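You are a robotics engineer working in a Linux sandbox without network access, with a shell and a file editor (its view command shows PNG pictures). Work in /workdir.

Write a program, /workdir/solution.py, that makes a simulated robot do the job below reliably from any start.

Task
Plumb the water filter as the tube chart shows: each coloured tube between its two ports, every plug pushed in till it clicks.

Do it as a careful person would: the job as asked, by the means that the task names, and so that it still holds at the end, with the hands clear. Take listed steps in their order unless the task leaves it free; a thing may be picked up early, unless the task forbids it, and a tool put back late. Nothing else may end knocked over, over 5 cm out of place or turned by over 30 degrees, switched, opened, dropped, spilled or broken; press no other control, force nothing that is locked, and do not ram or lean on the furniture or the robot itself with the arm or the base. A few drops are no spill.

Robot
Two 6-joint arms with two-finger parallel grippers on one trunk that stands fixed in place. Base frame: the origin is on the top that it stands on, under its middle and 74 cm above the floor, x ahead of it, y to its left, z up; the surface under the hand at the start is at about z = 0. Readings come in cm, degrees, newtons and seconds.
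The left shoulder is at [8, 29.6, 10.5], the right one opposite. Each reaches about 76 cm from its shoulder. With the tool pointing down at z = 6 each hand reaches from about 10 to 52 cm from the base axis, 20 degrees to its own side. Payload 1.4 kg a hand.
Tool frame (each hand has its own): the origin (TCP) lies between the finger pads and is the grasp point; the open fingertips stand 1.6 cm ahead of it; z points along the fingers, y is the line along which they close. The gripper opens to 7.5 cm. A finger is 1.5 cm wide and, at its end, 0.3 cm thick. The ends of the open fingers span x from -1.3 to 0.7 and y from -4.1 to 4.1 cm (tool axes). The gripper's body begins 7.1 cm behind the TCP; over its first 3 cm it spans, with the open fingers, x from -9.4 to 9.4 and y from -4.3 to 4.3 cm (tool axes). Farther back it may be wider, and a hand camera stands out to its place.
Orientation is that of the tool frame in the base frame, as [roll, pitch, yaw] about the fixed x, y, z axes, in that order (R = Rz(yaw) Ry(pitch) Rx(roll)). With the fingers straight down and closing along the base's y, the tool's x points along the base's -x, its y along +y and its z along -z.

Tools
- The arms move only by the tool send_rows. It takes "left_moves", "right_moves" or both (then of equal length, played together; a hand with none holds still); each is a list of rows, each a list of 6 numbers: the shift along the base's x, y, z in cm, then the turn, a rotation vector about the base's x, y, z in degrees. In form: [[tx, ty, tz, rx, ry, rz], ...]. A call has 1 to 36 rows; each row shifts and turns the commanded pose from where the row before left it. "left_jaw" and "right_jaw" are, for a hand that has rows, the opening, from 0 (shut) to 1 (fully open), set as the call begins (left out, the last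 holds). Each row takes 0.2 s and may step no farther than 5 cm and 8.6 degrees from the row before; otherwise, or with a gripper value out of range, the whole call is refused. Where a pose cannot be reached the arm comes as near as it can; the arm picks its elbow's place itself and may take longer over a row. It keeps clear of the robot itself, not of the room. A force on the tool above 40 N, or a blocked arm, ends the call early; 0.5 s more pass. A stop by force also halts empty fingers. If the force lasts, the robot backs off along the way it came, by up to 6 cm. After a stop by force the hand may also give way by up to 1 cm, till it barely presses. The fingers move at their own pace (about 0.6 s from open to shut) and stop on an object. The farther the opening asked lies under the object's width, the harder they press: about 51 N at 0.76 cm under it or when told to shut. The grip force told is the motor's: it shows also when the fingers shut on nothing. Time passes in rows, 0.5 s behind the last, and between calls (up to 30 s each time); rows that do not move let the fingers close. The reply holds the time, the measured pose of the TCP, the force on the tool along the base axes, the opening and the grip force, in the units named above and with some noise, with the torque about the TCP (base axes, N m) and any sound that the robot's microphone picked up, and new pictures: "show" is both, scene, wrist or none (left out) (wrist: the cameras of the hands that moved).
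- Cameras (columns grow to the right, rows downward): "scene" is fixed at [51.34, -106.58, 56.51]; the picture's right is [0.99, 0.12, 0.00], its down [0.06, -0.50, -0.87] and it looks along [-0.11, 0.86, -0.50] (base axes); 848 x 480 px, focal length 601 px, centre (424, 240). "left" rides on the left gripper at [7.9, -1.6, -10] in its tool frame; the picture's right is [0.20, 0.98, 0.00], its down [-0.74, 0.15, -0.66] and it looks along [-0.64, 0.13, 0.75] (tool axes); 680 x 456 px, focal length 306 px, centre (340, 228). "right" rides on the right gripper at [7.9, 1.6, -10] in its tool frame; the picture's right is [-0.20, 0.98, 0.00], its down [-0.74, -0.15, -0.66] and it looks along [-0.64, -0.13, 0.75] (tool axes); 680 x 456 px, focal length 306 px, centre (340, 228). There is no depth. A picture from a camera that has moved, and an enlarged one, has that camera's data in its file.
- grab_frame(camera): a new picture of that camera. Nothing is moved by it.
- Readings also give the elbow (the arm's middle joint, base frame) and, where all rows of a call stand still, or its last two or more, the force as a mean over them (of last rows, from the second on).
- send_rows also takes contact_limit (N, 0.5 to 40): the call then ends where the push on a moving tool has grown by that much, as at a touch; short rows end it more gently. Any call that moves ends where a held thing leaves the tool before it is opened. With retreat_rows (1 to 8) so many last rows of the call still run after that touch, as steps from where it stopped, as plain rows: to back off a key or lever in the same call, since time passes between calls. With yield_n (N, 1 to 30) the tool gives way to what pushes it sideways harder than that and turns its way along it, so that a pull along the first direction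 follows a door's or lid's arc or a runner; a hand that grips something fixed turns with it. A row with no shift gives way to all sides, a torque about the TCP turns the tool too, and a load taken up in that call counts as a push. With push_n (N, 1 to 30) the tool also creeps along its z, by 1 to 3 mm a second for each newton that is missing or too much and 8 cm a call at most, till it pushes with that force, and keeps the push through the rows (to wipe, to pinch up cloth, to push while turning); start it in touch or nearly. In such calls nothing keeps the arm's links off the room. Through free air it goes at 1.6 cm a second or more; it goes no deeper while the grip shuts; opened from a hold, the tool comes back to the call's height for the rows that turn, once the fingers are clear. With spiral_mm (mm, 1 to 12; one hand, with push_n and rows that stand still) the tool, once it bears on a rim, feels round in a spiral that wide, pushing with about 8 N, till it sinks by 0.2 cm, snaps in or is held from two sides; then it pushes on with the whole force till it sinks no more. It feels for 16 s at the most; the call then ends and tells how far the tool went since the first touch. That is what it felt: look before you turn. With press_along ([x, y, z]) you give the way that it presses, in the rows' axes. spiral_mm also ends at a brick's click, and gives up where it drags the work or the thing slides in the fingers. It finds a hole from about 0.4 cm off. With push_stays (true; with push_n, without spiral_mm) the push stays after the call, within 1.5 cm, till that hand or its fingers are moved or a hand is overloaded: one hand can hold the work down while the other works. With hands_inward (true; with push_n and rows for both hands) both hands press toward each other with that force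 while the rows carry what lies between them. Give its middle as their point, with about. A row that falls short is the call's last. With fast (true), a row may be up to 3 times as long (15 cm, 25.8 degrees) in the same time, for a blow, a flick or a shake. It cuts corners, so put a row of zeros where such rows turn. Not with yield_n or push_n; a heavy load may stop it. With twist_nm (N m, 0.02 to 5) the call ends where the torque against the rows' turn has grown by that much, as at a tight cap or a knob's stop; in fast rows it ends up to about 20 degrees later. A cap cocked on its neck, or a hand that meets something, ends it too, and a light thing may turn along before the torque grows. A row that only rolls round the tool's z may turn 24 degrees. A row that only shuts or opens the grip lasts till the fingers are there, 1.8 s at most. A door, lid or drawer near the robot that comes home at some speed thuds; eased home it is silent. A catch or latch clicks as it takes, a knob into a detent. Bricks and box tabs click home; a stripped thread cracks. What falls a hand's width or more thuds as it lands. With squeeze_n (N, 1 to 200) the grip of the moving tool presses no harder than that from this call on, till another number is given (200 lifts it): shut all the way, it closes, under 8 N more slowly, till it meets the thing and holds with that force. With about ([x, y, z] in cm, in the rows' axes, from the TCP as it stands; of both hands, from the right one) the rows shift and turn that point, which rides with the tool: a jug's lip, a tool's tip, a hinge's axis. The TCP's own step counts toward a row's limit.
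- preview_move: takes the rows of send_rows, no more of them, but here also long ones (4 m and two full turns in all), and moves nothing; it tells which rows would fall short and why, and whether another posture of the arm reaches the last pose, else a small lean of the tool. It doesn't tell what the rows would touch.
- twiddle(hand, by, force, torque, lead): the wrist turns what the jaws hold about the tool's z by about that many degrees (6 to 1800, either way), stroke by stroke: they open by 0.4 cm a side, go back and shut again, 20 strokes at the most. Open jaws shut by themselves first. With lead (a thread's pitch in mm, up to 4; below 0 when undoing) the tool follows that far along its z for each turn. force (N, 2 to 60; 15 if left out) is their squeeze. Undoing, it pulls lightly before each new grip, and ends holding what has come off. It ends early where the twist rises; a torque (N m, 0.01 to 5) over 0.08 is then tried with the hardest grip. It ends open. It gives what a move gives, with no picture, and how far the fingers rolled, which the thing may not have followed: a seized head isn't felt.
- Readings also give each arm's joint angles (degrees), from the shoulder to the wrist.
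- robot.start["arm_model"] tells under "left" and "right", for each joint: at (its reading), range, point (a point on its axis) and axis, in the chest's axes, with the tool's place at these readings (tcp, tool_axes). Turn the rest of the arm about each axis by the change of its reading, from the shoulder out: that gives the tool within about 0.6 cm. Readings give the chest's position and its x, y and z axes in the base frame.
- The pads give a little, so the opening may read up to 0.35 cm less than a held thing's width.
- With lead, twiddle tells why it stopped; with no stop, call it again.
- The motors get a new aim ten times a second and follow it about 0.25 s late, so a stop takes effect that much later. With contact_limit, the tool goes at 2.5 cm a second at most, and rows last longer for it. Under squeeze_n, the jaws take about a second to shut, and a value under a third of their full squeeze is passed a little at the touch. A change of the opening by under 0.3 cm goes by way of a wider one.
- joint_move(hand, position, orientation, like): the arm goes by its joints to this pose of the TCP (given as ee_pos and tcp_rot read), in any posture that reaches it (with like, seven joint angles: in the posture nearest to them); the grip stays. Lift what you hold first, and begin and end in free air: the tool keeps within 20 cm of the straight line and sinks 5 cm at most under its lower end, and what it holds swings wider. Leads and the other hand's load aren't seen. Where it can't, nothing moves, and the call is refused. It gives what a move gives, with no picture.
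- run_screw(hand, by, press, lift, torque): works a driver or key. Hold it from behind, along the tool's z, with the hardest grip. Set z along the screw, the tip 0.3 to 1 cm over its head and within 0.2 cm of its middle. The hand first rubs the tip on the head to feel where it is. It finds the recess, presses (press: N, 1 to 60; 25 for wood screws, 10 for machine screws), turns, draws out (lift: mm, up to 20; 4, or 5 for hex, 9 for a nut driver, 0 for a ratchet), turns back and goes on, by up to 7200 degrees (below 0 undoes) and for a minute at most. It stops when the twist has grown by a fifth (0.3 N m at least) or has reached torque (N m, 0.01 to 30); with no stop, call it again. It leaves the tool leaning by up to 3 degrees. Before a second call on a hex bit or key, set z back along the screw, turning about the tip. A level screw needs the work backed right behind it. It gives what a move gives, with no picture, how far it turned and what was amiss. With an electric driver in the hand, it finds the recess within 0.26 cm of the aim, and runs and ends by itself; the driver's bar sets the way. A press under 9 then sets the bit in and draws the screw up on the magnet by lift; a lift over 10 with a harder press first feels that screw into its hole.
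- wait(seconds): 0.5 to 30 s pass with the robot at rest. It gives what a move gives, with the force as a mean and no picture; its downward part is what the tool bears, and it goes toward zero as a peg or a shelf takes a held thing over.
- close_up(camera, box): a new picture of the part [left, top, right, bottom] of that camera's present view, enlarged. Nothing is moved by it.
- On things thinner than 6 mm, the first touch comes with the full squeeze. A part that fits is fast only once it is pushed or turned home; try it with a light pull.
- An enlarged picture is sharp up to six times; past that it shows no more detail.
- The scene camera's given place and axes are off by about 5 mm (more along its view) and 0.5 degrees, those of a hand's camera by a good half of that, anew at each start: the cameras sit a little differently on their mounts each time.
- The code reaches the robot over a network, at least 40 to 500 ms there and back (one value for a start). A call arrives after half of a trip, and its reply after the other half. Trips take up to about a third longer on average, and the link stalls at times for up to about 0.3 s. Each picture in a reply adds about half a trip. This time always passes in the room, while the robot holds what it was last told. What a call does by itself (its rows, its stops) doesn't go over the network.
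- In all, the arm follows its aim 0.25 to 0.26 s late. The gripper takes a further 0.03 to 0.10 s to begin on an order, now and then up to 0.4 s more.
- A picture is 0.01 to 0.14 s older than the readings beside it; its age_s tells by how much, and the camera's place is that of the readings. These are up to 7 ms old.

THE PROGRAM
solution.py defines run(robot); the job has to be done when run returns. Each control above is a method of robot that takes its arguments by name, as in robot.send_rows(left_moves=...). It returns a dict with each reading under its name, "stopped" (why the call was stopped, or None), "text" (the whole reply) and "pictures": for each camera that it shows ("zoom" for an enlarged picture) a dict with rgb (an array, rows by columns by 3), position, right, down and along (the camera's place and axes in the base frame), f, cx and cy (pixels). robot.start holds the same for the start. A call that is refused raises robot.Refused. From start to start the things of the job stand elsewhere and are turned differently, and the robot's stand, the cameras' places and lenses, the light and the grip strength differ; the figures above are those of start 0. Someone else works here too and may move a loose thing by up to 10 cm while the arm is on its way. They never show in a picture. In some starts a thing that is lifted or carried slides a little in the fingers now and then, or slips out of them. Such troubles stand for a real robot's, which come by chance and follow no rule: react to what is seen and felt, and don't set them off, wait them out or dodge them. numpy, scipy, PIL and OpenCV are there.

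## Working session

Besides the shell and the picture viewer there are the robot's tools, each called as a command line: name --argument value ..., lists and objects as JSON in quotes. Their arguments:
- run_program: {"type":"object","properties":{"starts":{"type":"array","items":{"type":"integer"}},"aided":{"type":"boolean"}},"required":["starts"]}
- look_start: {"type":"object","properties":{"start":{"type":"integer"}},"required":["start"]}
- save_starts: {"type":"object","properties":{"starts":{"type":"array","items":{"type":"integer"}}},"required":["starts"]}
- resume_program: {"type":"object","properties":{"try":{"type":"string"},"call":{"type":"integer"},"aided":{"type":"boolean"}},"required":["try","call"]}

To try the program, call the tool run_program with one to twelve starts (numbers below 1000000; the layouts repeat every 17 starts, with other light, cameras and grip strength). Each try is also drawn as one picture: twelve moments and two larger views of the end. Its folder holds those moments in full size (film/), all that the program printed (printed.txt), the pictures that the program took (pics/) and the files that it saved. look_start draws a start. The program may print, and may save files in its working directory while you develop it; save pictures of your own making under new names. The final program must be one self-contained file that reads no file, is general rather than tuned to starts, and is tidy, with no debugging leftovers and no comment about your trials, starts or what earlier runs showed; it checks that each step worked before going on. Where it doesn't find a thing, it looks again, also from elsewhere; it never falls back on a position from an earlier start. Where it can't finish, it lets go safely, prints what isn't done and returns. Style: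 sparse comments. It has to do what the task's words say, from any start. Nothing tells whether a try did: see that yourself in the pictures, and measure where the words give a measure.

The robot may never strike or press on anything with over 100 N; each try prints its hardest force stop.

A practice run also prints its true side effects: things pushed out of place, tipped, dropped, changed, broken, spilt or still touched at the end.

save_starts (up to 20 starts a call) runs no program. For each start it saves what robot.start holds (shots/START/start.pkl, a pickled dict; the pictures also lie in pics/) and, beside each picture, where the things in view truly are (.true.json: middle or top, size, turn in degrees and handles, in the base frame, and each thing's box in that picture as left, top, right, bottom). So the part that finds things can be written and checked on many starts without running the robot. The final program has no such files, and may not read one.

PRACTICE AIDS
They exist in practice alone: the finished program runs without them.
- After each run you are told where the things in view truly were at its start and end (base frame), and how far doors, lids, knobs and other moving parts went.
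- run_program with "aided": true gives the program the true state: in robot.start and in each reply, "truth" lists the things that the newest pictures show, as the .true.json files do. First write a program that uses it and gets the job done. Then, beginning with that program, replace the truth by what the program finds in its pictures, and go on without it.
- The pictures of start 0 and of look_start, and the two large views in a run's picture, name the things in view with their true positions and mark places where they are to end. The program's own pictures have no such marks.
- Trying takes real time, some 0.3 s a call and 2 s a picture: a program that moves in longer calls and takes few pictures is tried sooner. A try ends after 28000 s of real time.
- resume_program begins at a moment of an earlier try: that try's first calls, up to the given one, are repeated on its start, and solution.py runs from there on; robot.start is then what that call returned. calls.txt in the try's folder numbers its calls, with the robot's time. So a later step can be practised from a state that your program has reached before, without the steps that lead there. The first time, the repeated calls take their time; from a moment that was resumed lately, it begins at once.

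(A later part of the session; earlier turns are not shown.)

```bash
cd /workdir; ls; ls dev; wc -l parts/*.py; cat dev/wrap.py; cat dev/x_land.py dev/x_stand.py
```

```text
__pycache__
dev
parts
pics
runs
shots
solution.py
start0
__pycache__
a1.py
a2.py
a3.py
build.py
c1.py
c2.py
c3.py
c4.py
c5.py
c6.py
c7.py
cal12.pkl
cals.pkl
core.py
e1.py
e_ctx8a.py
e_ctx8b.py
e_ctx8c.py
ed.py
f1.py
f2.py
f3.py
fake.py
g1.py
g2.py
g3.py
g4.py
g5.py
g6.py
g7.py
g8.py
grip.pkl
h1.py
h10.py
h11.py
h2.py
h3.py
h4.py
h5.py
h6.py
h7.py
h8.py
h9.py
k1.py
k2.py
k3.pkl
k3.py
k4.py
k5.py
k6.py
kin.py
lg.sh
m1.py
m2.py
m3.py
m4.py
m5.py
mont.py
near.py
ov.py
ov2.py
parts_v1
plan.json
pm.py
pv.py
rl.py
rows.py
s1.py
sg.sh
t1.py
t2.py
t3.py
t4.py
t5.py
truth.py
views.pkl
vis0.py
viz.py
world.pkl
wrap.py
x1.py
x_cam.py
x_land.py
x_stand.py
xl.py
  197 parts/p1_geometry.py
  282 parts/p2_calibration.py
  197 parts/p3_room.py
  161 parts/p4_arm.py
  305 parts/p5_sight.py
  335 parts/p6_plan.py
  491 parts/p7_job.py
 1968 total
# ---- development wrapper ----
import pickle, time, os, json, traceback, functools
np.set_printoptions(precision=2, suppress=True, linewidth=220)
LOG = open('log.txt', 'w', buffering=1)
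class Rec:
    def __init__(s, rb, n=0): s.rb, s.start, s.n, s.Refused, s.t, s.truth, s.keep = rb, rb.start, n, rb.Refused, 0, None, []
    def __getattr__(s, name):
        def f(**k):
            s.n += 1; r = getattr(s.rb, name)(**k); s.t = r.get('time', s.t); s.truth = r.get('truth', s.truth) if r.get('pictures') else s.truth
            extra = [l[:150] for l in r.get('text', '').split('\n') if not l.startswith(('left_', 'right_', 'chest', 'time', 'right joints', 'left joints', 'stops so far', 'stopped in'))]
            if name == 'send_rows':
                rows = k.get('right_moves', k.get('left_moves'))
                s.keep.append((s.n, k, {a: b for a, b in r.items() if a not in ('pictures', 'truth')}))
                if extra or r['stopped']: say('   !', (r['stopped'] or '')[:110], extra, 'F', r['right_wrist_force'], 'at', r['right_ee_pos'])
            return r
        return f
R = None; DEPTH = [0]; DATA = []
T0 = time.time(); LIMIT = dict(setbacks=12, time=2100)
class Abort(Exception): pass
def say(*a): print('%4d %4.0f' % (R.n, R.t), ' ' * DEPTH[0], *a, file=LOG)
def short(v):
    if isinstance(v, Tube): return v.colour
    if isinstance(v, (View, Room)): return '.'
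    if isinstance(v, np.ndarray): return str(v[:3, 3] if v.shape == (4, 4) else v) if v.size <= 16 else 'arr%s' % (v.shape,)
    if isinstance(v, (list, tuple)): return '(' + ' '.join(short(k) for k in v[:6]) + ')'
    if isinstance(v, dict): return '{' + ' '.join('%s:%s' % (a, short(b)) for a, b in list(v.items())[:2]) + '}'
    if isinstance(v, (float, np.floating)): return '%.2f' % v
    return str(v)[:20]
def spy(owner, name, args=True, after=None):
    f = getattr(owner, name) if isinstance(owner, type) else owner[name]
    @functools.wraps(f)
    def g(*a, **k):
        t = time.process_time()
        if args == 'pre': say('>', name, short(a[1:]))
        DEPTH[0] += 1
        try: r = f(*a, **k)
        except Setback as e: DEPTH[0] -= 1; say('x', name, e); raise
        DEPTH[0] -= 1
        t = time.process_time() - t
        if args != 'pre' or r is not None or after: say('<', name, short(a[1:]) if args is True else '', '=', short(r) if name != 'pick_options' else '', after(a, r) if after else '', '[%.1fs]' % t if t > .5 else '')
        return r
    setattr(owner, name, g) if isinstance(owner, type) else owner.__setitem__(name, g)
def true_plugs(colour):
    T = R.truth
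    if T is None: return ''
    T = T['things'] if isinstance(T, dict) else T
    return ' '.join('%s y%.0f t%s' % (t['centre'], t['yaw'], t.get('tilt')) for t in T if t['name'] == colour + ' tube plug')
def keep_view(a, r):
    v = copy.copy(r); v.rgb = v.hidden = None; DATA.append(('view', R.n, v, JOB.cal.tool(r.q), r.hidden.any(), R.truth)); r.n = R.n
    return ''
def note(kind):
    def f(a, r):
        shots = a[0] if isinstance(a[0], list) else [(a[0], None)]
        DATA.append((kind, R.n, [(getattr(v, 'n', None), v.camera) for v, _ in shots], CUR[0], [k for k in a[1:] if not isinstance(k, Room)], r, R.truth)); return true_plugs(CUR[0])
    return f
CUR = ['-']; SETBACKS = [0]; HOLE = [None]
def install():
    cv2.setNumThreads(1)
    G = globals()
    for n in ('find_free', 'find_raised', 'take', 'take_hanging', 'lay_down', 'seat', 'stand', 'raise_plug', 'let_go', 'inspect', 'lift'): spy(Job, n, 'pre')
    spy(Job, 'push_home', False, lambda a, r: '')
    def where(j):
        d = apply(j.arm.tool, j.tip()) - HOLE[0]; y = j.arm.tool[:3, 1]
        return 'f %.2f s %.2f F %s T %s w %s' % (d @ np.cross(UP, y), d @ y, j.arm.state.get('right_mean force'), j.arm.state['right_torque'], j.arm.gap)
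    spy(Job, 'depth', False, lambda a, r: where(a[0]))
    def hole(a, r): HOLE[0] = r; return 'off %s' % (r - a[0].port(a[2]))
    spy(Job, 'sight_hole', True, hole); spy(Job, 'follow_filter', False, lambda a, r: a[0].cal.values[19:])
    spy(Arm, 'settle', False, lambda a, r: 'err %s rot %s' % (apply(a[0].tool, a[2] if len(a) > 2 else [0, 0, 0]) - apply(a[1], a[2] if len(a) > 2 else [0, 0, 0]), turn_vector(a[0].tool[:3, :3] @ a[1][:3, :3].T)))
    spy(Arm, 'grip'); spy(Arm, 'travel', True, lambda a, r: 'err %s' % (a[0].posture() - a[1]))
    f = Arm.view
    def view(s, p): r = f(s, p); keep_view(None, r); return r
    Arm.view = view
    sg = G['second_grasp']
    def second(*a):
        r = sg(*a)
        if len(a[3]) == 3: say('second_grasp', short(r))
        return r
    G['second_grasp'] = second
    for n in ('lying_plugs', 'raised_plugs'): spy(G, n, False, note(n))
    spy(G, 'held_plug', False, lambda a, r: 'from %s th %.1f -> %.1f ' % (a[2][0], slant_of(a[2]), slant_of(r[0])) + note('held_plug')(a, r))
    spy(G, 'pick_options', False, lambda a, r: [(round(float(o[0]), 2), int(o[1]), int(o[3]), int(o[4]), int(o[5])) for o in r[:5]]); spy(G, 'lay_way', False) if 0 else None
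    for n in ('first_ports', 'read_chart', 'plumbing_order'): spy(G, n, False)
    spy(G, 'calibrate', False, lambda a, r: a[0].values)
    ff = G['fit_plug']
    def fp(*a, **k):
        r = ff(*a, **k)
        if len(a) == 5: say('confirm', short(r), 'from', short(a[1:3]), true_plugs(CUR[0])); note('confirm')(a, r)
        return r
    G['fit_plug'] = fp
    lg = Job.let_go
    def let_go(s, tube): SETBACKS[0] += 1; return lg(s, tube)
    Job.let_go = let_go
    st = Job.step
    def step(s, tube):
        CUR[0] = tube.colour; say('== step', tube.colour, tube.seated, 'cpu %.0f real %.0f' % (time.process_time(), time.time() - T0))
        if SETBACKS[0] >= LIMIT['setbacks'] or R.t > LIMIT['time']: raise Abort
        rb, state = s.arm.robot, s.arm.state; s.arm.robot = None
        pickle.dump(_plain(s, rb), open('state_%d.pkl' % R.n, 'wb')); s.arm.robot = rb
        st(s, tube)
    Job.step = step
def _plain(j, rb):
    return dict(white=j.white, tubes=[vars(t) for t in j.tubes], cal=vars(j.cal), room={k: v for k, v in vars(j.room).items() if k not in ('cal', 'robot')}, start={k: v for k, v in rb.start.items()})
_run = run; _Job = Job.__init__; JOB = None
def run(robot):
    global R
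    resume = json.load(open('/workdir/dev/resume.json')).get(os.getcwd().split('start')[-1].split('_')[0]) if os.path.exists('/workdir/dev/resume.json') else None
    R = Rec(robot, resume['call'] if resume else 0); install()
    def init(s, rb):
        global JOB
        JOB = s
        if not resume:
            _Job(s, rb); me = json.load(open('/workdir/dev/plan.json')).get(os.getcwd().split('start')[-1], {})
            if me.get('order'):
                sv = s.survey
                def survey(): sv(); s.tubes = [t for c in me['order'] for t in s.tubes if t.colour == c]
                s.survey = survey
            if me.get('exec'): s.plumb = lambda: exec(open('/workdir/dev/' + me['exec']).read(), dict(globals(), job=s))
            return
        S = pickle.load(open('/workdir/runs/%s/state_%d.pkl' % (resume['try'], resume['call']), 'rb')); now = rb.start; rb.start = S['start']; _Job(s, rb)
        s.arm.state = now if 'right_ee_pos' in now else rb.wait(seconds=.5)
        s.white = S['white']; vars(s.cal).update(S['cal']); vars(s.room).update(S['room']); s.room.plugged = {p for t in S['tubes'] for p in t['seated']}
        for d in S['tubes']: t = Tube(d['colour'], d['ports']); vars(t).update(d); t.plan = None; s.tubes.append(t)
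        s.survey = lambda: None
        if resume.get('exec'): s.plumb = lambda: exec(open('/workdir/dev/' + resume['exec']).read(), dict(globals(), job=s))
        if resume.get('only'): s.plumb = lambda: [s.step(t) for t in s.tubes if t.colour in resume['only'] for _ in range(resume.get('steps', 6)) if len(t.seated) < 2]
    Job.__init__ = init
    try: _run(R)
    except Abort: print('aborted')
    except Exception: traceback.print_exc(file=LOG); print(traceback.format_exc()[-600:])
    finally:
        for d in DATA:
            if d[0] == 'view': d[2].__class__ = type('V', (), {}); 
        pickle.dump(dict(data=[(d[0], d[1], vars(d[2]), *d[3:]) if d[0] == 'view' else d for d in DATA], rows=R.keep, white=JOB.white, values=JOB.cal.values), open('data.pkl', 'wb'))
        import resource; print('time %.0f calls %d cpu %.0f real %.0f mem %d' % (R.t, R.n, time.process_time(), time.time() - T0, resource.getrusage(0).ru_maxrss / 1000))
arm=job.arm; tube=[t for t in job.tubes if t.colour=='green'][0]; CUR[0]='green'
def show(tag,n=1):
    for k in range(n):
        arm.look(); T=R.truth; T=T['things'] if isinstance(T,dict) else T
        p=[t for t in T if t['name']=='green tube plug']
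        if len(p)==2:
            c=np.array(sorted((k['centre'] for k in p),key=lambda c:norm((np.array(c)-arm.tool[:3,3])[:2]))); w=c[1]-c[0]; y=arm.tool[:3,1]
            say('@@',tag,'t %.2f'%R.t,'fwd %.1f side %.1f dz %.1f'%(w@np.cross(UP,y),w@y,w[2]),c[1],[k['tilt'] for k in p])
def seat(tube,port,bearing,hover):
    room=job.room
    show('arrived',6)
    hole=job.sight_hole(tube,port); job.measure_grip(tube)
    arm.slide(job.over(hole,bearing,3.5)); show('forward',10)
    away=job.held[2]*room.across(bearing); B=job.cal.board
    nat=hole+3.9*away; x,y,_=apply(inverse(B),nat); crest=CARTRIDGES[abs(CARTRIDGES-y).argmin()]
    for extra in (0.0,0.5,-0.5):
        shift=(apply(B,[np.clip(x,-4.7,4.7),crest+extra*np.sign(crest-y),0])-nat)*[1,1,0]; say('@@ shift',shift,'extra',extra,'crest at',apply(B,[x,crest,0]))
        arm.slide(job.over(hole+shift,bearing,3.5),step=0.5,rest=12); arm.settle(job.over(hole+shift,bearing,3.5),job.tip(),2); show('above')
        arm.slide(job.over(hole+shift,bearing,0.6),step=0.7); show('landed')
        arm.slide(job.over(hole,bearing,0.7),step=0.5); show('moved'); arm.robot.wait(seconds=6); show('later')
        if extra>=0: arm.slide(job.over(hole,bearing,3.5)); show('raised')
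    odds = (1 + ((POKES[:, 0] + 0.05) / 0.22) ** 2 + ((POKES[:, 1]-0.1) / 0.18) ** 2) ** -1.7
    found=job.find_hole(hole,bearing,odds); show('in')
    if found is not None: job.push_home(found,bearing); show('home')
    arm.grip(AJAR); arm.slide(*way_out(room,arm.tool,-UP,arm.gap)); show('out'); arm.robot.wait(seconds=30); show('30s')
job.seat=seat
job.first_plug(tube)
arm=job.arm; tube=[t for t in job.tubes if len(t.seated)==1][0]; CUR[0]=tube.colour
def show(tag,zoom=False):
    arm.look(); T=R.truth; T=T['things'] if isinstance(T,dict) else T
    p=[t for t in T if t['name']==tube.colour+' tube plug']
    if len(p)==2:
        p.sort(key=lambda k:abs(k['centre'][2]-6.9)+k['tilt']); seat=job.seat_of(tube); w=np.array(p[1]['centre'])-p[0]['centre']+seat-0.35*UP; B=inverse(job.cal.board)
        say('@@',tag,'true',apply(B,w),'tilt',p[1]['tilt'],'yaw',p[1]['yaw'],'| model',None if job.held is None else (apply(B,apply(arm.tool,job.held[0]+0.35*job.held[1])),B[:3,:3]@arm.tool[:3,:3]@job.held[1]),'tool y',B[:3,:3]@arm.tool[:3,1])
    if zoom: arm.close_up(apply(arm.tool,job.held[0]),3)
def stand(tube):
    self=job; seat, away = self.seat_of(tube), self.room.across(tube.away)
    crest, low = crest_place(self.room, seat, away), rest_places(self.room, seat, away)[-1]
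    tube.rests = np.array([low if crest is None else crest, low])
    place = crest - 0.2 * UP; say('@@ place',apply(inverse(job.cal.board),place))
    T = shifted(self.taken, place - apply(self.taken, self.held[0]))
    plug = place, T[:3, :3] @ self.held[1]
    show('gripped',True)
    arm.slide(shifted(arm.tool, lift_of([apply(arm.tool, self.held[0])]))); show('lifted',True)
    arm.slide(shifted(T, lift_of(plug))); show('over',True)
    arm.slide(T); arm.settle(T, self.tip(), 2); show('down')
    arm.grip(AJAR); show('open'); self.held = None
    self.room.tubes[tube.colour] = arch_rods(seat, *plug, tube.length)
    arm.slide(*way_out(self.room, arm.tool, plug[1], arm.gap)); show('out')
job.stand=stand
job.second_plug(tube)
```

```bash
cd /workdir; cat parts/p7_job.py
```

```text
SURVEY = np.array([(-10, -15, 92, 85, 130, -95), (25, -15, 92, 85, 135, -100), (45, -5, 85, 85, 130, -95),
                   (0, -25, 105, 84, 90, 0), (-50, -15, 92, 85, 45, 100), (-20, -15, 92, 85, 50, 95),
                   (15, -15, 92, 85, 45, 100)], float)
POKES = np.stack(grid(*[np.arange(-0.7, 0.71, 0.07)] * 2), 1)  # places ahead of and beside a hole as seen


class Tube:
    def __init__(self, colour, ports):
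        self.colour, self.ports, self.seated = colour, ports, []
        self.length = 16.0
        self.place = None
        self.away = self.rests = None  # once a plug is seated: the other's bearing from it, and where that may be
        self.plan, self.side = None, 1
        self.misses = self.turns = self.stands = 0


class Job:
    def __init__(self, robot):
        self.arm = Arm(robot)
        self.room, self.cal = self.arm.room, self.arm.cal
        self.white, self.tubes = None, []
        self.held = None  # the plug's middle and axis in the tool's axes, and the side of the other plug
        self.taken = None  # the tool's pose when it closed

    def port(self, index):
        return apply(self.cal.board, PORT_XYZ[index])

    def shots(self, tube, views):
        return [(view, tint(view, tube.colour, self.white)) for view in views]

    def survey(self):
        """Parks the left arm, and finds the filter, the chart and the tubes."""
        arm, views, chart = self.arm, [], None
        left, right = arm.posture('left'), arm.posture()
        arm.follow([left, np.r_[left[0], -15, 110, 80, 90, 0], PARKED], 'left')
        arm.follow([right, np.r_[right[0], -20, 100, 82, 90, 0]], gap=0)
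        for swing in (0, 12, -12):
            for q in SURVEY + [swing, 0, 0, 0, 0, 0]:
                if arm.follow([arm.posture(), q]):
                    raise Setback('the arm was stopped while looking round')
                views.append(arm.look())
            if calibrate(self.cal, views):
                self.white = plate_colour(views, self.cal.board)
                chart = read_chart(views, self.cal.board, self.white)
            if chart:
                break
        else:
            raise Setback('the filter and its chart could not be made out')
        self.room.chart = chart[0]
        self.tubes = [Tube(*item) for item in chart[1].items()]
        views = [table_view(view, self.room) for view in views]
        for tube in self.tubes:
            shots = self.shots(tube, views)
            plugs = lying_plugs(shots, self.cal.board[:3, 3], 54)
            if plugs:
                self.note_lying(tube, plugs, tube_trace(shots, plugs))
                reach = norm(self.room.tubes[tube.colour][:, :3] - plugs[0][0]).max()
                tube.length = reach - 0.7 if 9 < reach < 20 else tube.length
        self.room.span_table()
        self.tubes = plumbing_order(self.room, self.tubes)

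    def note_lying(self, tube, plugs, trace=()):
        tube.place = np.mean([plug[0] for plug in plugs], 0)
        parts = [plug_rod(*plug[:2]) for plug in plugs]
        if len(trace):
            parts.append(np.c_[trace, trace, np.full(len(trace), 0.5)])
        else:
            parts += [rods([middle, middle - tube.length * axis], 0.5) for middle, axis, _ in plugs]
        self.room.tubes[tube.colour] = np.concatenate(parts)

    def look_at(self, points, slopes, distances, *more):
        arm = self.arm
        arm.travel(vantage(self.room, arm.posture(), arm.gap, np.atleast_2d(points), slopes, distances, *more))
        view = arm.look()
        self.follow_filter(view)
        return view

    def follow_filter(self, view):
        """Keeps up with the filter, should it have been moved; tells whether this view shows where it is."""
        empty, board = np.setdiff1d(np.arange(len(PORTS)), list(self.room.plugged)).astype(int), self.cal.board
        ports, eye = self.port(empty), view.camera[:3, 3]
        due = (view.sees(ports[:, None] + np.c_[RING, np.zeros(8)]).all(1) & (angle(eye - ports, UP) < 55)).sum()
        if due < 2:
            return False
        for reach in (0.5, 1.7, None):
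            guess = board if reach else (find_board(view, board) or [None])[0]
            moved, agree = (None, 0) if guess is None else match_board(view, guess, empty, reach or 0.5)
            if agree >= max(2, due / 2) or (reach == 0.5 and agree >= due / 3):
                break
        else:
            return False
        change = moved @ inverse(board)
        if norm(apply(change, ports) - ports).min() > 0.3 and agree > 1:
            self.cal.board = moved
            for tube in self.tubes:
                tube.plan = None if norm(moved[:3, 3] - board[:3, 3]) > 1.5 else tube.plan
                if tube.seated:
                    parts, tube.rests = self.room.tubes[tube.colour], apply(change, tube.rests)
                    parts[:, :6] = apply(change, parts[:, :6].reshape(-1, 3)).reshape(-1, 6)
        return True

    def search_spots(self, tube):
        x, y = grid(np.arange(-10, 80, 18.), np.arange(-80, 40, 18.))
        spots = np.stack([x, y, np.full_like(x, 2)], 1)
        spots = spots[(self.room.overhang(spots) < 8) & (self.room.firm_distance(spots) > 0)]
        if tube.place is None:
            return spots
        return np.r_[[tube.place], spots[np.argsort(norm(spots - tube.place))]]

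    def find_free(self, tube):
        """The plugs of a tube that is in no port: where it was last, or else anywhere on the table."""
        for k, spot in enumerate(self.search_spots(tube)):
            try:
                view = self.look_at(spot, (0., 15, 30), (30, 36) if k else (22, 26, 30))
                shots = self.shots(tube, [table_view(view, self.room)])
                plugs = lying_plugs(shots, spot, 20)
                if plugs and (k or len(plugs) < 2 or norm(plugs[0][0] - spot) > 7):
                    spot = plugs[0][0]
                    view = self.look_at(spot, (0., 15, 30), (22, 26, 30))
                    shots = self.shots(tube, [table_view(view, self.room)])
                    plugs = lying_plugs(shots, spot, 16)
                if plugs and tube.misses < 2:
                    self.note_lying(tube, plugs, tube_trace(shots, plugs))
                    return plugs
                if plugs or self.room.firm_distance(spot, False) < 8:
                    plugs = self.find_raised(tube, [plugs[0][0] if plugs else spot * [1, 1, 0] + 4 * UP], 14, [view])
                if plugs:
                    self.note_lying(tube, plugs)
                    return plugs
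            except Setback:
                continue
        raise Setback('it is nowhere to be seen')

    def find_raised(self, tube, spots, reach, views=()):
        """The loose plugs near these spots, in any pose, from two views or more."""
        views, spots = [filter_view(view, self.room) for view in views], np.array(spots)
        centre, near = spots.mean(0), reach < 10
        for sure in (None, 0.58, 0.5, 0.44)[len(views):]:
            eyes = [view.camera[:3, 3] for view in views]
            view = self.look_at(np.r_[spots + 0.8 * UP, spots - 0.8 * UP], (30., 40, 52) if near else (15., 30, 45),
                                (20, 24, 29) if near else (26, 31, 36), eyes, [tube.colour], near)
            views.append(filter_view(view, self.room))
            if sure:
                plugs = raised_plugs(self.shots(tube, views), self.room, centre, reach, self.seat_of(tube) if tube.seated else None)
                if plugs and plugs[0][2] > sure - 0.1 * (tube.colour == 'black'):
                    return plugs
                spots = np.array([plug[0] for plug in plugs]) if plugs else spots
        return []

    def confirm(self, tube, plug, closing, lies):
        """Takes a last look at a plug from near by; gives its middle and axis."""
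        view, (middle, axis) = self.arm.look(), plug[:2]
        steep = angle(view.camera[:3, 3] - middle, -axis) > 40
        frame = np.stack([axis, closing, np.cross(axis, closing)], 1)
        spread = [0.35 if steep else 0.05, 0.35, 0, 0, 0, 4] if lies else [0.03, 0.15, 0.15, 0, 0, 0]
        *seen, match = fit_plug(self.shots(tube, [view]), middle, axis, spread, frame, pull=0.005)
        if match[0] < 0.28 and tube.misses % 2 == 0:
            raise Setback('its plug is not where it was')
        return seen if lies and match[0] > 0.35 else (middle, axis)

    def close_on(self, T, middle, axis, side, behind=0):
        """Shuts the fingers on a plug, or on the tube this far behind it."""
        arm = self.arm
        arm.settle(T, apply(inverse(T), middle - behind * axis), 3)
        if not 0.3 < arm.grip(0.15 * bool(behind)) < 1.6:
            raise Setback('the fingers missed its plug')
        slipped = arm.gap < 1.1 and not behind
        self.held, self.taken = (*grip_of(arm.tool, middle + 1.7 * axis * (slipped and arm.gap < 0.8), axis), side), arm.tool
        if slipped:
            raise Setback('the fingers closed behind its plug')

    def take(self, tube, plug, theta, spin, skew, others):
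        """Takes a plug of a free tube from above."""
        aimed, wide = turn(skew * UP) @ plug[1], OPEN + abs(skew) / 40
        closing, T = spun(aimed, theta, spin), grasps(plug[0], aimed, theta, spin)
        roomy = self.room.distance(plug[0] + np.array([[-0.6], [0.6]]) * wide * closing, [tube.colour]).min() > 0.8
        gap, shift = finger_room(plug, closing, others, wide if roomy and abs(closing[2]) < 0.2 else wide - OPEN + NARROW)
        self.arm.travel(self.cal.reading(shifted(T, shift + 5 * UP)), gap)
        middle, axis = self.confirm(tube, plug, spun(plug[1], theta, spin), lies_flat(plug))
        aimed = turn(skew * UP) @ axis
        T = shifted(grasps(middle, aimed, theta, spin), shift - 0.5 * abs(closing[2]) * lies_flat(plug) * UP)
        self.arm.slide(drawn_back(T, aimed, -1.6 * np.sign(theta), 0))
        self.close_on(T, middle, aimed, np.sign((others[0][0] - middle) @ closing))

    def take_hanging(self, tube, plug, theta, spin, behind=0):
        T = drawn_back(grasps(plug[0] - behind * plug[1], plug[1], theta, spin), plug[1], -0.5 * bool(behind), 0)
        way = way_out(self.room, T, plug[1], AJAR)[::-1]
        self.arm.travel(self.cal.reading(way[0]), AJAR)
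        self.confirm(tube, plug, T[:3, 1], False)
        self.arm.slide(*way[1:], T, contact_limit=14)
        self.close_on(T, *plug[:2], 0, behind)

    def load(self, tube):
        """The points that a carried tube fills, for poses of the tool."""
        middle, axis, side = self.held

        def points(tool):
            return densify(hanging_line(apply(tool, middle), tool[:, :3, :3] @ axis, side * tool[:, :3, 1], tube.length))

        return points

    def still_holds(self, least=1.05):
        if not least < self.arm.gap < 1.6:
            raise Setback('it slipped from the fingers')

    def lift(self, tube):
        """Lifts the hand straight up, as far as it reaches."""
        poses = shifted(self.arm.tool, np.arange(max(LIFT + 1.8 - self.arm.tool[2, 3], 1))[:, None] * UP)
        self.arm.slide(poses[max(np.flatnonzero(joint_room(self.cal.reading(poses)) > 2), default=0)], step=2)
        self.room.tubes.pop(tube.colour, None)
        self.still_holds(0.3)

    def lay_down(self, tube, T):
        arm = self.arm
        arm.travel(self.cal.reading(shifted(T, LIFT * UP)), load=self.load(tube))
        self.still_holds(0.3)
        arm.slide(shifted(T, 0.6 * UP))
        arm.settle(T, tries=2)
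        middle, axis, side = self.held
        middle, axis = apply(T, middle), unit(T[:3, :3] @ axis * [1, 1, 0])
        self.note_lying(tube, [(middle + k * side * U_WIDTH * T[:3, 1], axis, 1) for k in (0, 1)])
        arm.grip(2.6)
        self.held = None
        arm.slide(shifted(T, 6 * UP), step=2)

    def places(self, tube, start, anyhow):
        """Where a tube may be laid to be picked at the slant, or (with anyhow) else from straight above."""
        places = [places_to_lay(self.room, tube.colour, tube.length, tube.side, start, theta) for theta in (SLANT, PLUMB)[:1 + anyhow]]
        return [np.concatenate(values) for values in zip(*places)]

    def first_plug(self, tube):
        """Takes a plug of a free tube to its port, or else lays the tube so that this can be done."""
        plugs = self.find_free(tube)
        tube.plan = tube.plan or first_ports(self.room, tube.colour, tube.ports, tube.length)
        if not tube.plan:
            raise Setback('its ports are out of reach')
        tube.side = max(tube.plan, key=tube.plan.get)
        options, top = pick_options(self.room, tube.colour, plugs), tube.plan[tube.side][0]
        for rating, side, plug, theta, spin, skew, others in options:
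            if theta == SLANT and abs(spin) < 10 and rating > -0.3 and tube.plan.get(side, (-9,))[0] > top - 0.3 - 0.15 * tube.turns:
                self.take(tube, plug, theta, spin, skew, others)
                self.lift(tube)
                _, port, bearing = tube.plan[side]
                self.arm.travel(self.cal.reading(self.over(self.port(port), bearing, *FIRST)), load=self.load(tube))
                self.seat(tube, port, bearing, FIRST)
                return
        places = self.places(tube, tube.place, tube.turns % 2 == 0)
        option = turning_pick(self.room, tube.colour, options, places)
        if option is None:
            raise Setback('it lies out of reach')
        self.take(tube, *option[2:])
        self.lift(tube)
        self.put_back(tube, places)
        tube.turns += 1

    def put_back(self, tube, places):
        rating, T = lay_way(self.room, tube.colour, self.held, places)
        if rating < -5:
            raise Setback('there is no place to lay it')
        self.lay_down(tube, T)

    def second_plug(self, tube):
        arm, room = self.arm, self.room
        plugs = self.find_raised(tube, tube.rests, 7) or self.find_raised(tube, [self.seat_of(tube)], 24)
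        if not plugs:
            raise Setback('its second plug is not to be seen')
        plug, seat, port = plugs[0], self.seat_of(tube), np.setdiff1d(tube.ports, tube.seated)[0]
        tube.rests = plug[0][None]
        room.tubes[tube.colour] = arch_rods(seat, *plug[:2], tube.length)
        ends = end_ease(room, self.port(port), tube.colour)
        rating, theta, spin, bearing = second_grasp(room, tube.colour, seat, plug, tube.length, ends)
        if plug[0][2] < LOW and rating + tube.stands < detour_rating(room, tube.colour, seat, room.across(tube.away), tube.length, ends):
            self.raise_plug(tube, plug)
        elif rating > -5:
            self.take_hanging(tube, plug, theta, spin)
            arm.slide(shifted(arm.tool, lift_of(plug)), self.over(self.port(port), bearing, *SECOND))
            self.seat(tube, port, bearing, SECOND)
        else:
            raise Setback('its second plug is out of reach')

    def raise_plug(self, tube, plug):
        """Takes the tube above a plug that hangs too low, and stands the plug higher."""
        behind, anywhere = max(ON_CREST - plug[0][2], 2.4), dict.fromkeys(np.arange(-45, -24, 5.), 0 * BEARINGS)
        rating, theta, spin, _ = second_grasp(self.room, tube.colour, self.seat_of(tube), (plug[0] - behind * plug[1], plug[1]),
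                                              tube.length, anywhere)
        tube.stands += 1
        if rating < -5:
            raise Setback('it hangs out of reach')
        self.take_hanging(tube, plug, theta, spin, behind)
        self.stand(tube)

    def stand(self, tube):
        """Leaves a second plug beside the first, on a cartridge if one is near."""
        arm, seat, away = self.arm, self.seat_of(tube), self.room.across(tube.away)
        crest, low = crest_place(self.room, seat, away), rest_places(self.room, seat, away)[-1]
        tube.rests = np.array([low if crest is None else crest, low])
        place = low * [1, 1, 0] + LOW * UP if crest is None else crest - 0.2 * UP
        T = shifted(self.taken, place - apply(self.taken, self.held[0]))
        plug = place, T[:3, :3] @ self.held[1]
        arm.slide(shifted(arm.tool, lift_of([apply(arm.tool, self.held[0])])), shifted(T, lift_of(plug)), T)
        arm.settle(T, self.tip(), 2)
        arm.grip(AJAR)
        self.held = None
        self.room.tubes[tube.colour] = arch_rods(seat, *plug, tube.length)
        arm.slide(*way_out(self.room, arm.tool, plug[1], arm.gap))

    def seat_of(self, tube):
        return self.port(tube.seated[0]) + PLUG_FRONT * UP

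    def tip(self):
        return self.held[0] + PLUG_TIP * self.held[1]

    def over(self, hole, bearing, height, back=0.0):
        """The tool's pose with the held plug upright and its tip this high over a hole."""
        T = holding((self.tip(), self.held[1]), hole + height * UP, -UP, self.room.across(bearing))
        return drawn_back(T, -UP, back, 0)

    def depth(self):
        return PORT_TOP - apply(self.arm.tool, self.tip())[2]

    def sight_hole(self, tube, port):
        """Where the port's hole is seen from just behind it; the tube may hide it from one side."""
        arm, start, before = self.arm, self.arm.tool, self.port(port)
        for aside in (0, 1.8, -1.8):
            if aside:
                arm.slide(shifted(start, aside * start[:3, 1] + 0.5 * UP))
            view = arm.look()
            pixels = locate_ports(view, before[None], 0.6)[1]
            if len(pixels):
                return view.on_level(pixels[0], PORT_TOP)
            if self.follow_filter(view) and norm(self.port(port) - before) > 0.5:
                break
        if not tube.misses or norm(self.port(port) - before) > 1.5:
            raise Setback('its port is not where it was')
        return self.port(port)

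    def measure_grip(self, tube):
        self.still_holds()
        view = self.arm.close_up(apply(self.arm.tool, self.held[0]), 2.4)
        grip, match = held_plug(view, self.cal.tool(view.q), self.held)
        if match < max(1.15 - 0.12 * tube.misses, 0.8):
            raise Setback('its plug sits badly in the fingers')
        self.held = (*grip, self.held[2])

    def seat(self, tube, port, bearing, hover):
        """Feels the held plug into a port, pushes it home and lets go."""
        arm, room = self.arm, self.room
        odds = (1 + ((POKES[:, 0] + 0.05) / 0.22) ** 2 + (POKES[:, 1] / 0.18) ** 2) ** -1.7
        for _ in range(3):
            hole = self.sight_hole(tube, port)
            self.measure_grip(tube)
            rated = port_ease(room, hole, self.held, tube.colour, hover, -1) - (wrap(BEARINGS - bearing) / 18) ** 2
            if rated.max() < -3:
                raise Setback('its plug is too far askew in the fingers')
            bearing = BEARINGS[rated.argmax()]
            arm.slide(self.over(hole, bearing, hover[0]))
            found = self.find_hole(hole, bearing, odds)
            if found is not None and self.push_home(found, bearing):
                break
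            arm.slide(self.over(hole, bearing, hover[0]), self.over(hole, bearing, *hover))
        else:
            raise Setback('its plug did not go in')
        arm.grip(AJAR)
        tube.seated.append(port)
        seat, tube.away = self.seat_of(tube), bearing + 180 * (self.held[2] < 0)
        tube.rests = rest_places(room, seat, room.across(tube.away)) if len(tube.seated) < 2 else hole[None] + PLUG_FRONT * UP
        tube.misses, self.held = 0, None
        room.tubes[tube.colour] = arch_rods(seat, tube.rests[0], leaning(seat, tube.rests[0]), tube.length)
        way = way_out(room, arm.tool, -UP, arm.gap)
        room.plugged.add(port)
        arm.slide(*way)

    def find_hole(self, hole, bearing, odds):
        """Pokes round where a hole should be till the stem sinks in; gives the place, or None.

        The odds of each place of POKES fall as it is tried.
        """
        arm, tip = self.arm, self.tip()
        axes = self.room.across(bearing + np.array([90, 0]))
        spots, catch = hole + POKES @ axes, np.exp(-(norm(POKES[:, None] - POKES) / 0.2) ** 2)
        aim, arm.clicks, rim = spots[(catch @ odds).argmax()], 0, 9
        arm.slide(self.over(aim, bearing, 0.7))
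        for _ in range(7):
            above, below = self.over(aim, bearing, 0.5), self.over(aim, bearing, -0.45)
            arm.settle(above, tip, 2)
            arm.press(tip, (shifted(above, (arm.tool[2, 3] - above[2, 3]) * UP), 0, 0), (below, 0, 3), (below, 0, 1), (below, 8, 2))
            depth = self.depth()
            rim = min(rim, depth)
            if norm(arm.force[:2]) > 7.5:
                raise Setback('the hand bears on something beside the port')
            if depth > 2 and not arm.clicks:
                break
            if depth > min(0.7, rim + 0.5) or arm.clicks:
                return aim
            self.still_holds()
            odds *= 1 - 0.9 * np.exp(-(norm((spots - apply(arm.tool, tip) - 0.12 * axes[0])[:, :2]) / 0.19) ** 4)
            aim = spots[(catch @ odds).argmax()]
            arm.press(tip, (shifted(above, 0.3 * UP), 0, 3), (self.over(aim, bearing, 0.7), 0, 2))
        return None

    def push_home(self, hole, bearing):
        """Pushes a plug whose stem is in its hole till it clicks; tells whether it then stands a light pull."""
        arm, seated = self.arm, self.over(hole, bearing, -STEM)
        for force in (21, 26, 30):
            if not arm.clicks:
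                arm.press(self.tip(), (seated, force, 4))
        pushed = max(self.depth(), STEM + 0.3)
        for force in (6, 10, 14):
            arm.press(self.tip(), (seated, -force, 5))
            risen = pushed - self.depth()
            if risen > 1.5 or arm.force[2] < -3:
                break
        arm.press(self.tip(), (seated, 0, 2))
        self.still_holds()
        return risen < 1.5 and arm.clicks > 0

    def let_go(self, tube):
        """Puts down what the hand holds and gets the hand clear."""
        arm = self.arm
        try:
            if self.held is not None and arm.gap > 0.3:
                if tube.seated:
                    self.stand(tube)
                else:
                    self.lift(tube)
                    self.put_back(tube, self.places(tube, arm.tool[:3, 3], True))
                return
        except Setback:
            pass
        if self.held is not None and not tube.seated:
            if arm.gap > 0.3:
                arm.sink()
            tube.place = arm.tool[:3, 3] * [1, 1, 0] + PLUG_RADIUS * UP
        self.held = None
        arm.grip(3.0)
        arm.back_off()

    def step(self, tube):
        try:
            self.second_plug(tube) if tube.seated else self.first_plug(tube)
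        except Setback as setback:
            print(f'{tube.colour} tube: {setback}')
            tube.misses += 1
            self.room.mishaps.append(self.arm.tool)
            self.let_go(tube)
            tube.plan = None
            if tube.misses % 2 == 0 or 'port' in str(setback):
                self.inspect()

    def inspect(self):
        """Looks over the filter, and takes ports that are empty off the list of those done."""
        for y in (10, -10):
            try:
                view = self.look_at(apply(self.cal.board, [0, y, PORT_TOP + 1]), (0., 15, 30, 45), (30, 36, 42), (), COLOURS, True)
            except Setback:
                continue
            empty = set(locate_ports(view, self.port(np.arange(len(PORTS))), 0.3)[0])
            self.room.plugged -= empty
            for tube in self.tubes:
                if set(tube.seated) & empty:
                    print(f'{tube.colour} tube: a plug has come out')
                    tube.place, tube.seated = self.seat_of(tube), [port for port in tube.seated if port not in empty]
                    if tube.seated:
                        tube.away = azimuth(PORT_XYZ[sum(tube.ports) - tube.seated[0]] - PORT_XYZ[tube.seated[0]])
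                        tube.rests = rest_places(self.room, self.seat_of(tube), self.room.across(tube.away))

    def plumb(self):
        for _ in range(2):
            for tube in self.tubes:
                tube.misses, steps = 0, 0
                while len(tube.seated) < 2 and tube.misses < 6 and steps < 14:
                    self.step(tube)
                    steps += 1
            self.inspect()
            if all(len(tube.seated) == 2 for tube in self.tubes):
                return


def run(robot):
    job = Job(robot)
    try:
        job.survey()
        job.plumb()
    except (Setback, robot.Refused) as setback:
        print(f'Stopped: {setback}')
    for tube in job.tubes:
        missing = [PORT_NAMES[port] for port in tube.ports if port not in tube.seated]
        if missing:
            print(f'Not done: the {tube.colour} tube is not plugged into {" and ".join(missing)}')
    if job.tubes and all(len(tube.seated) == 2 for tube in job.tubes):
        print('All tubes are plugged in.')
```

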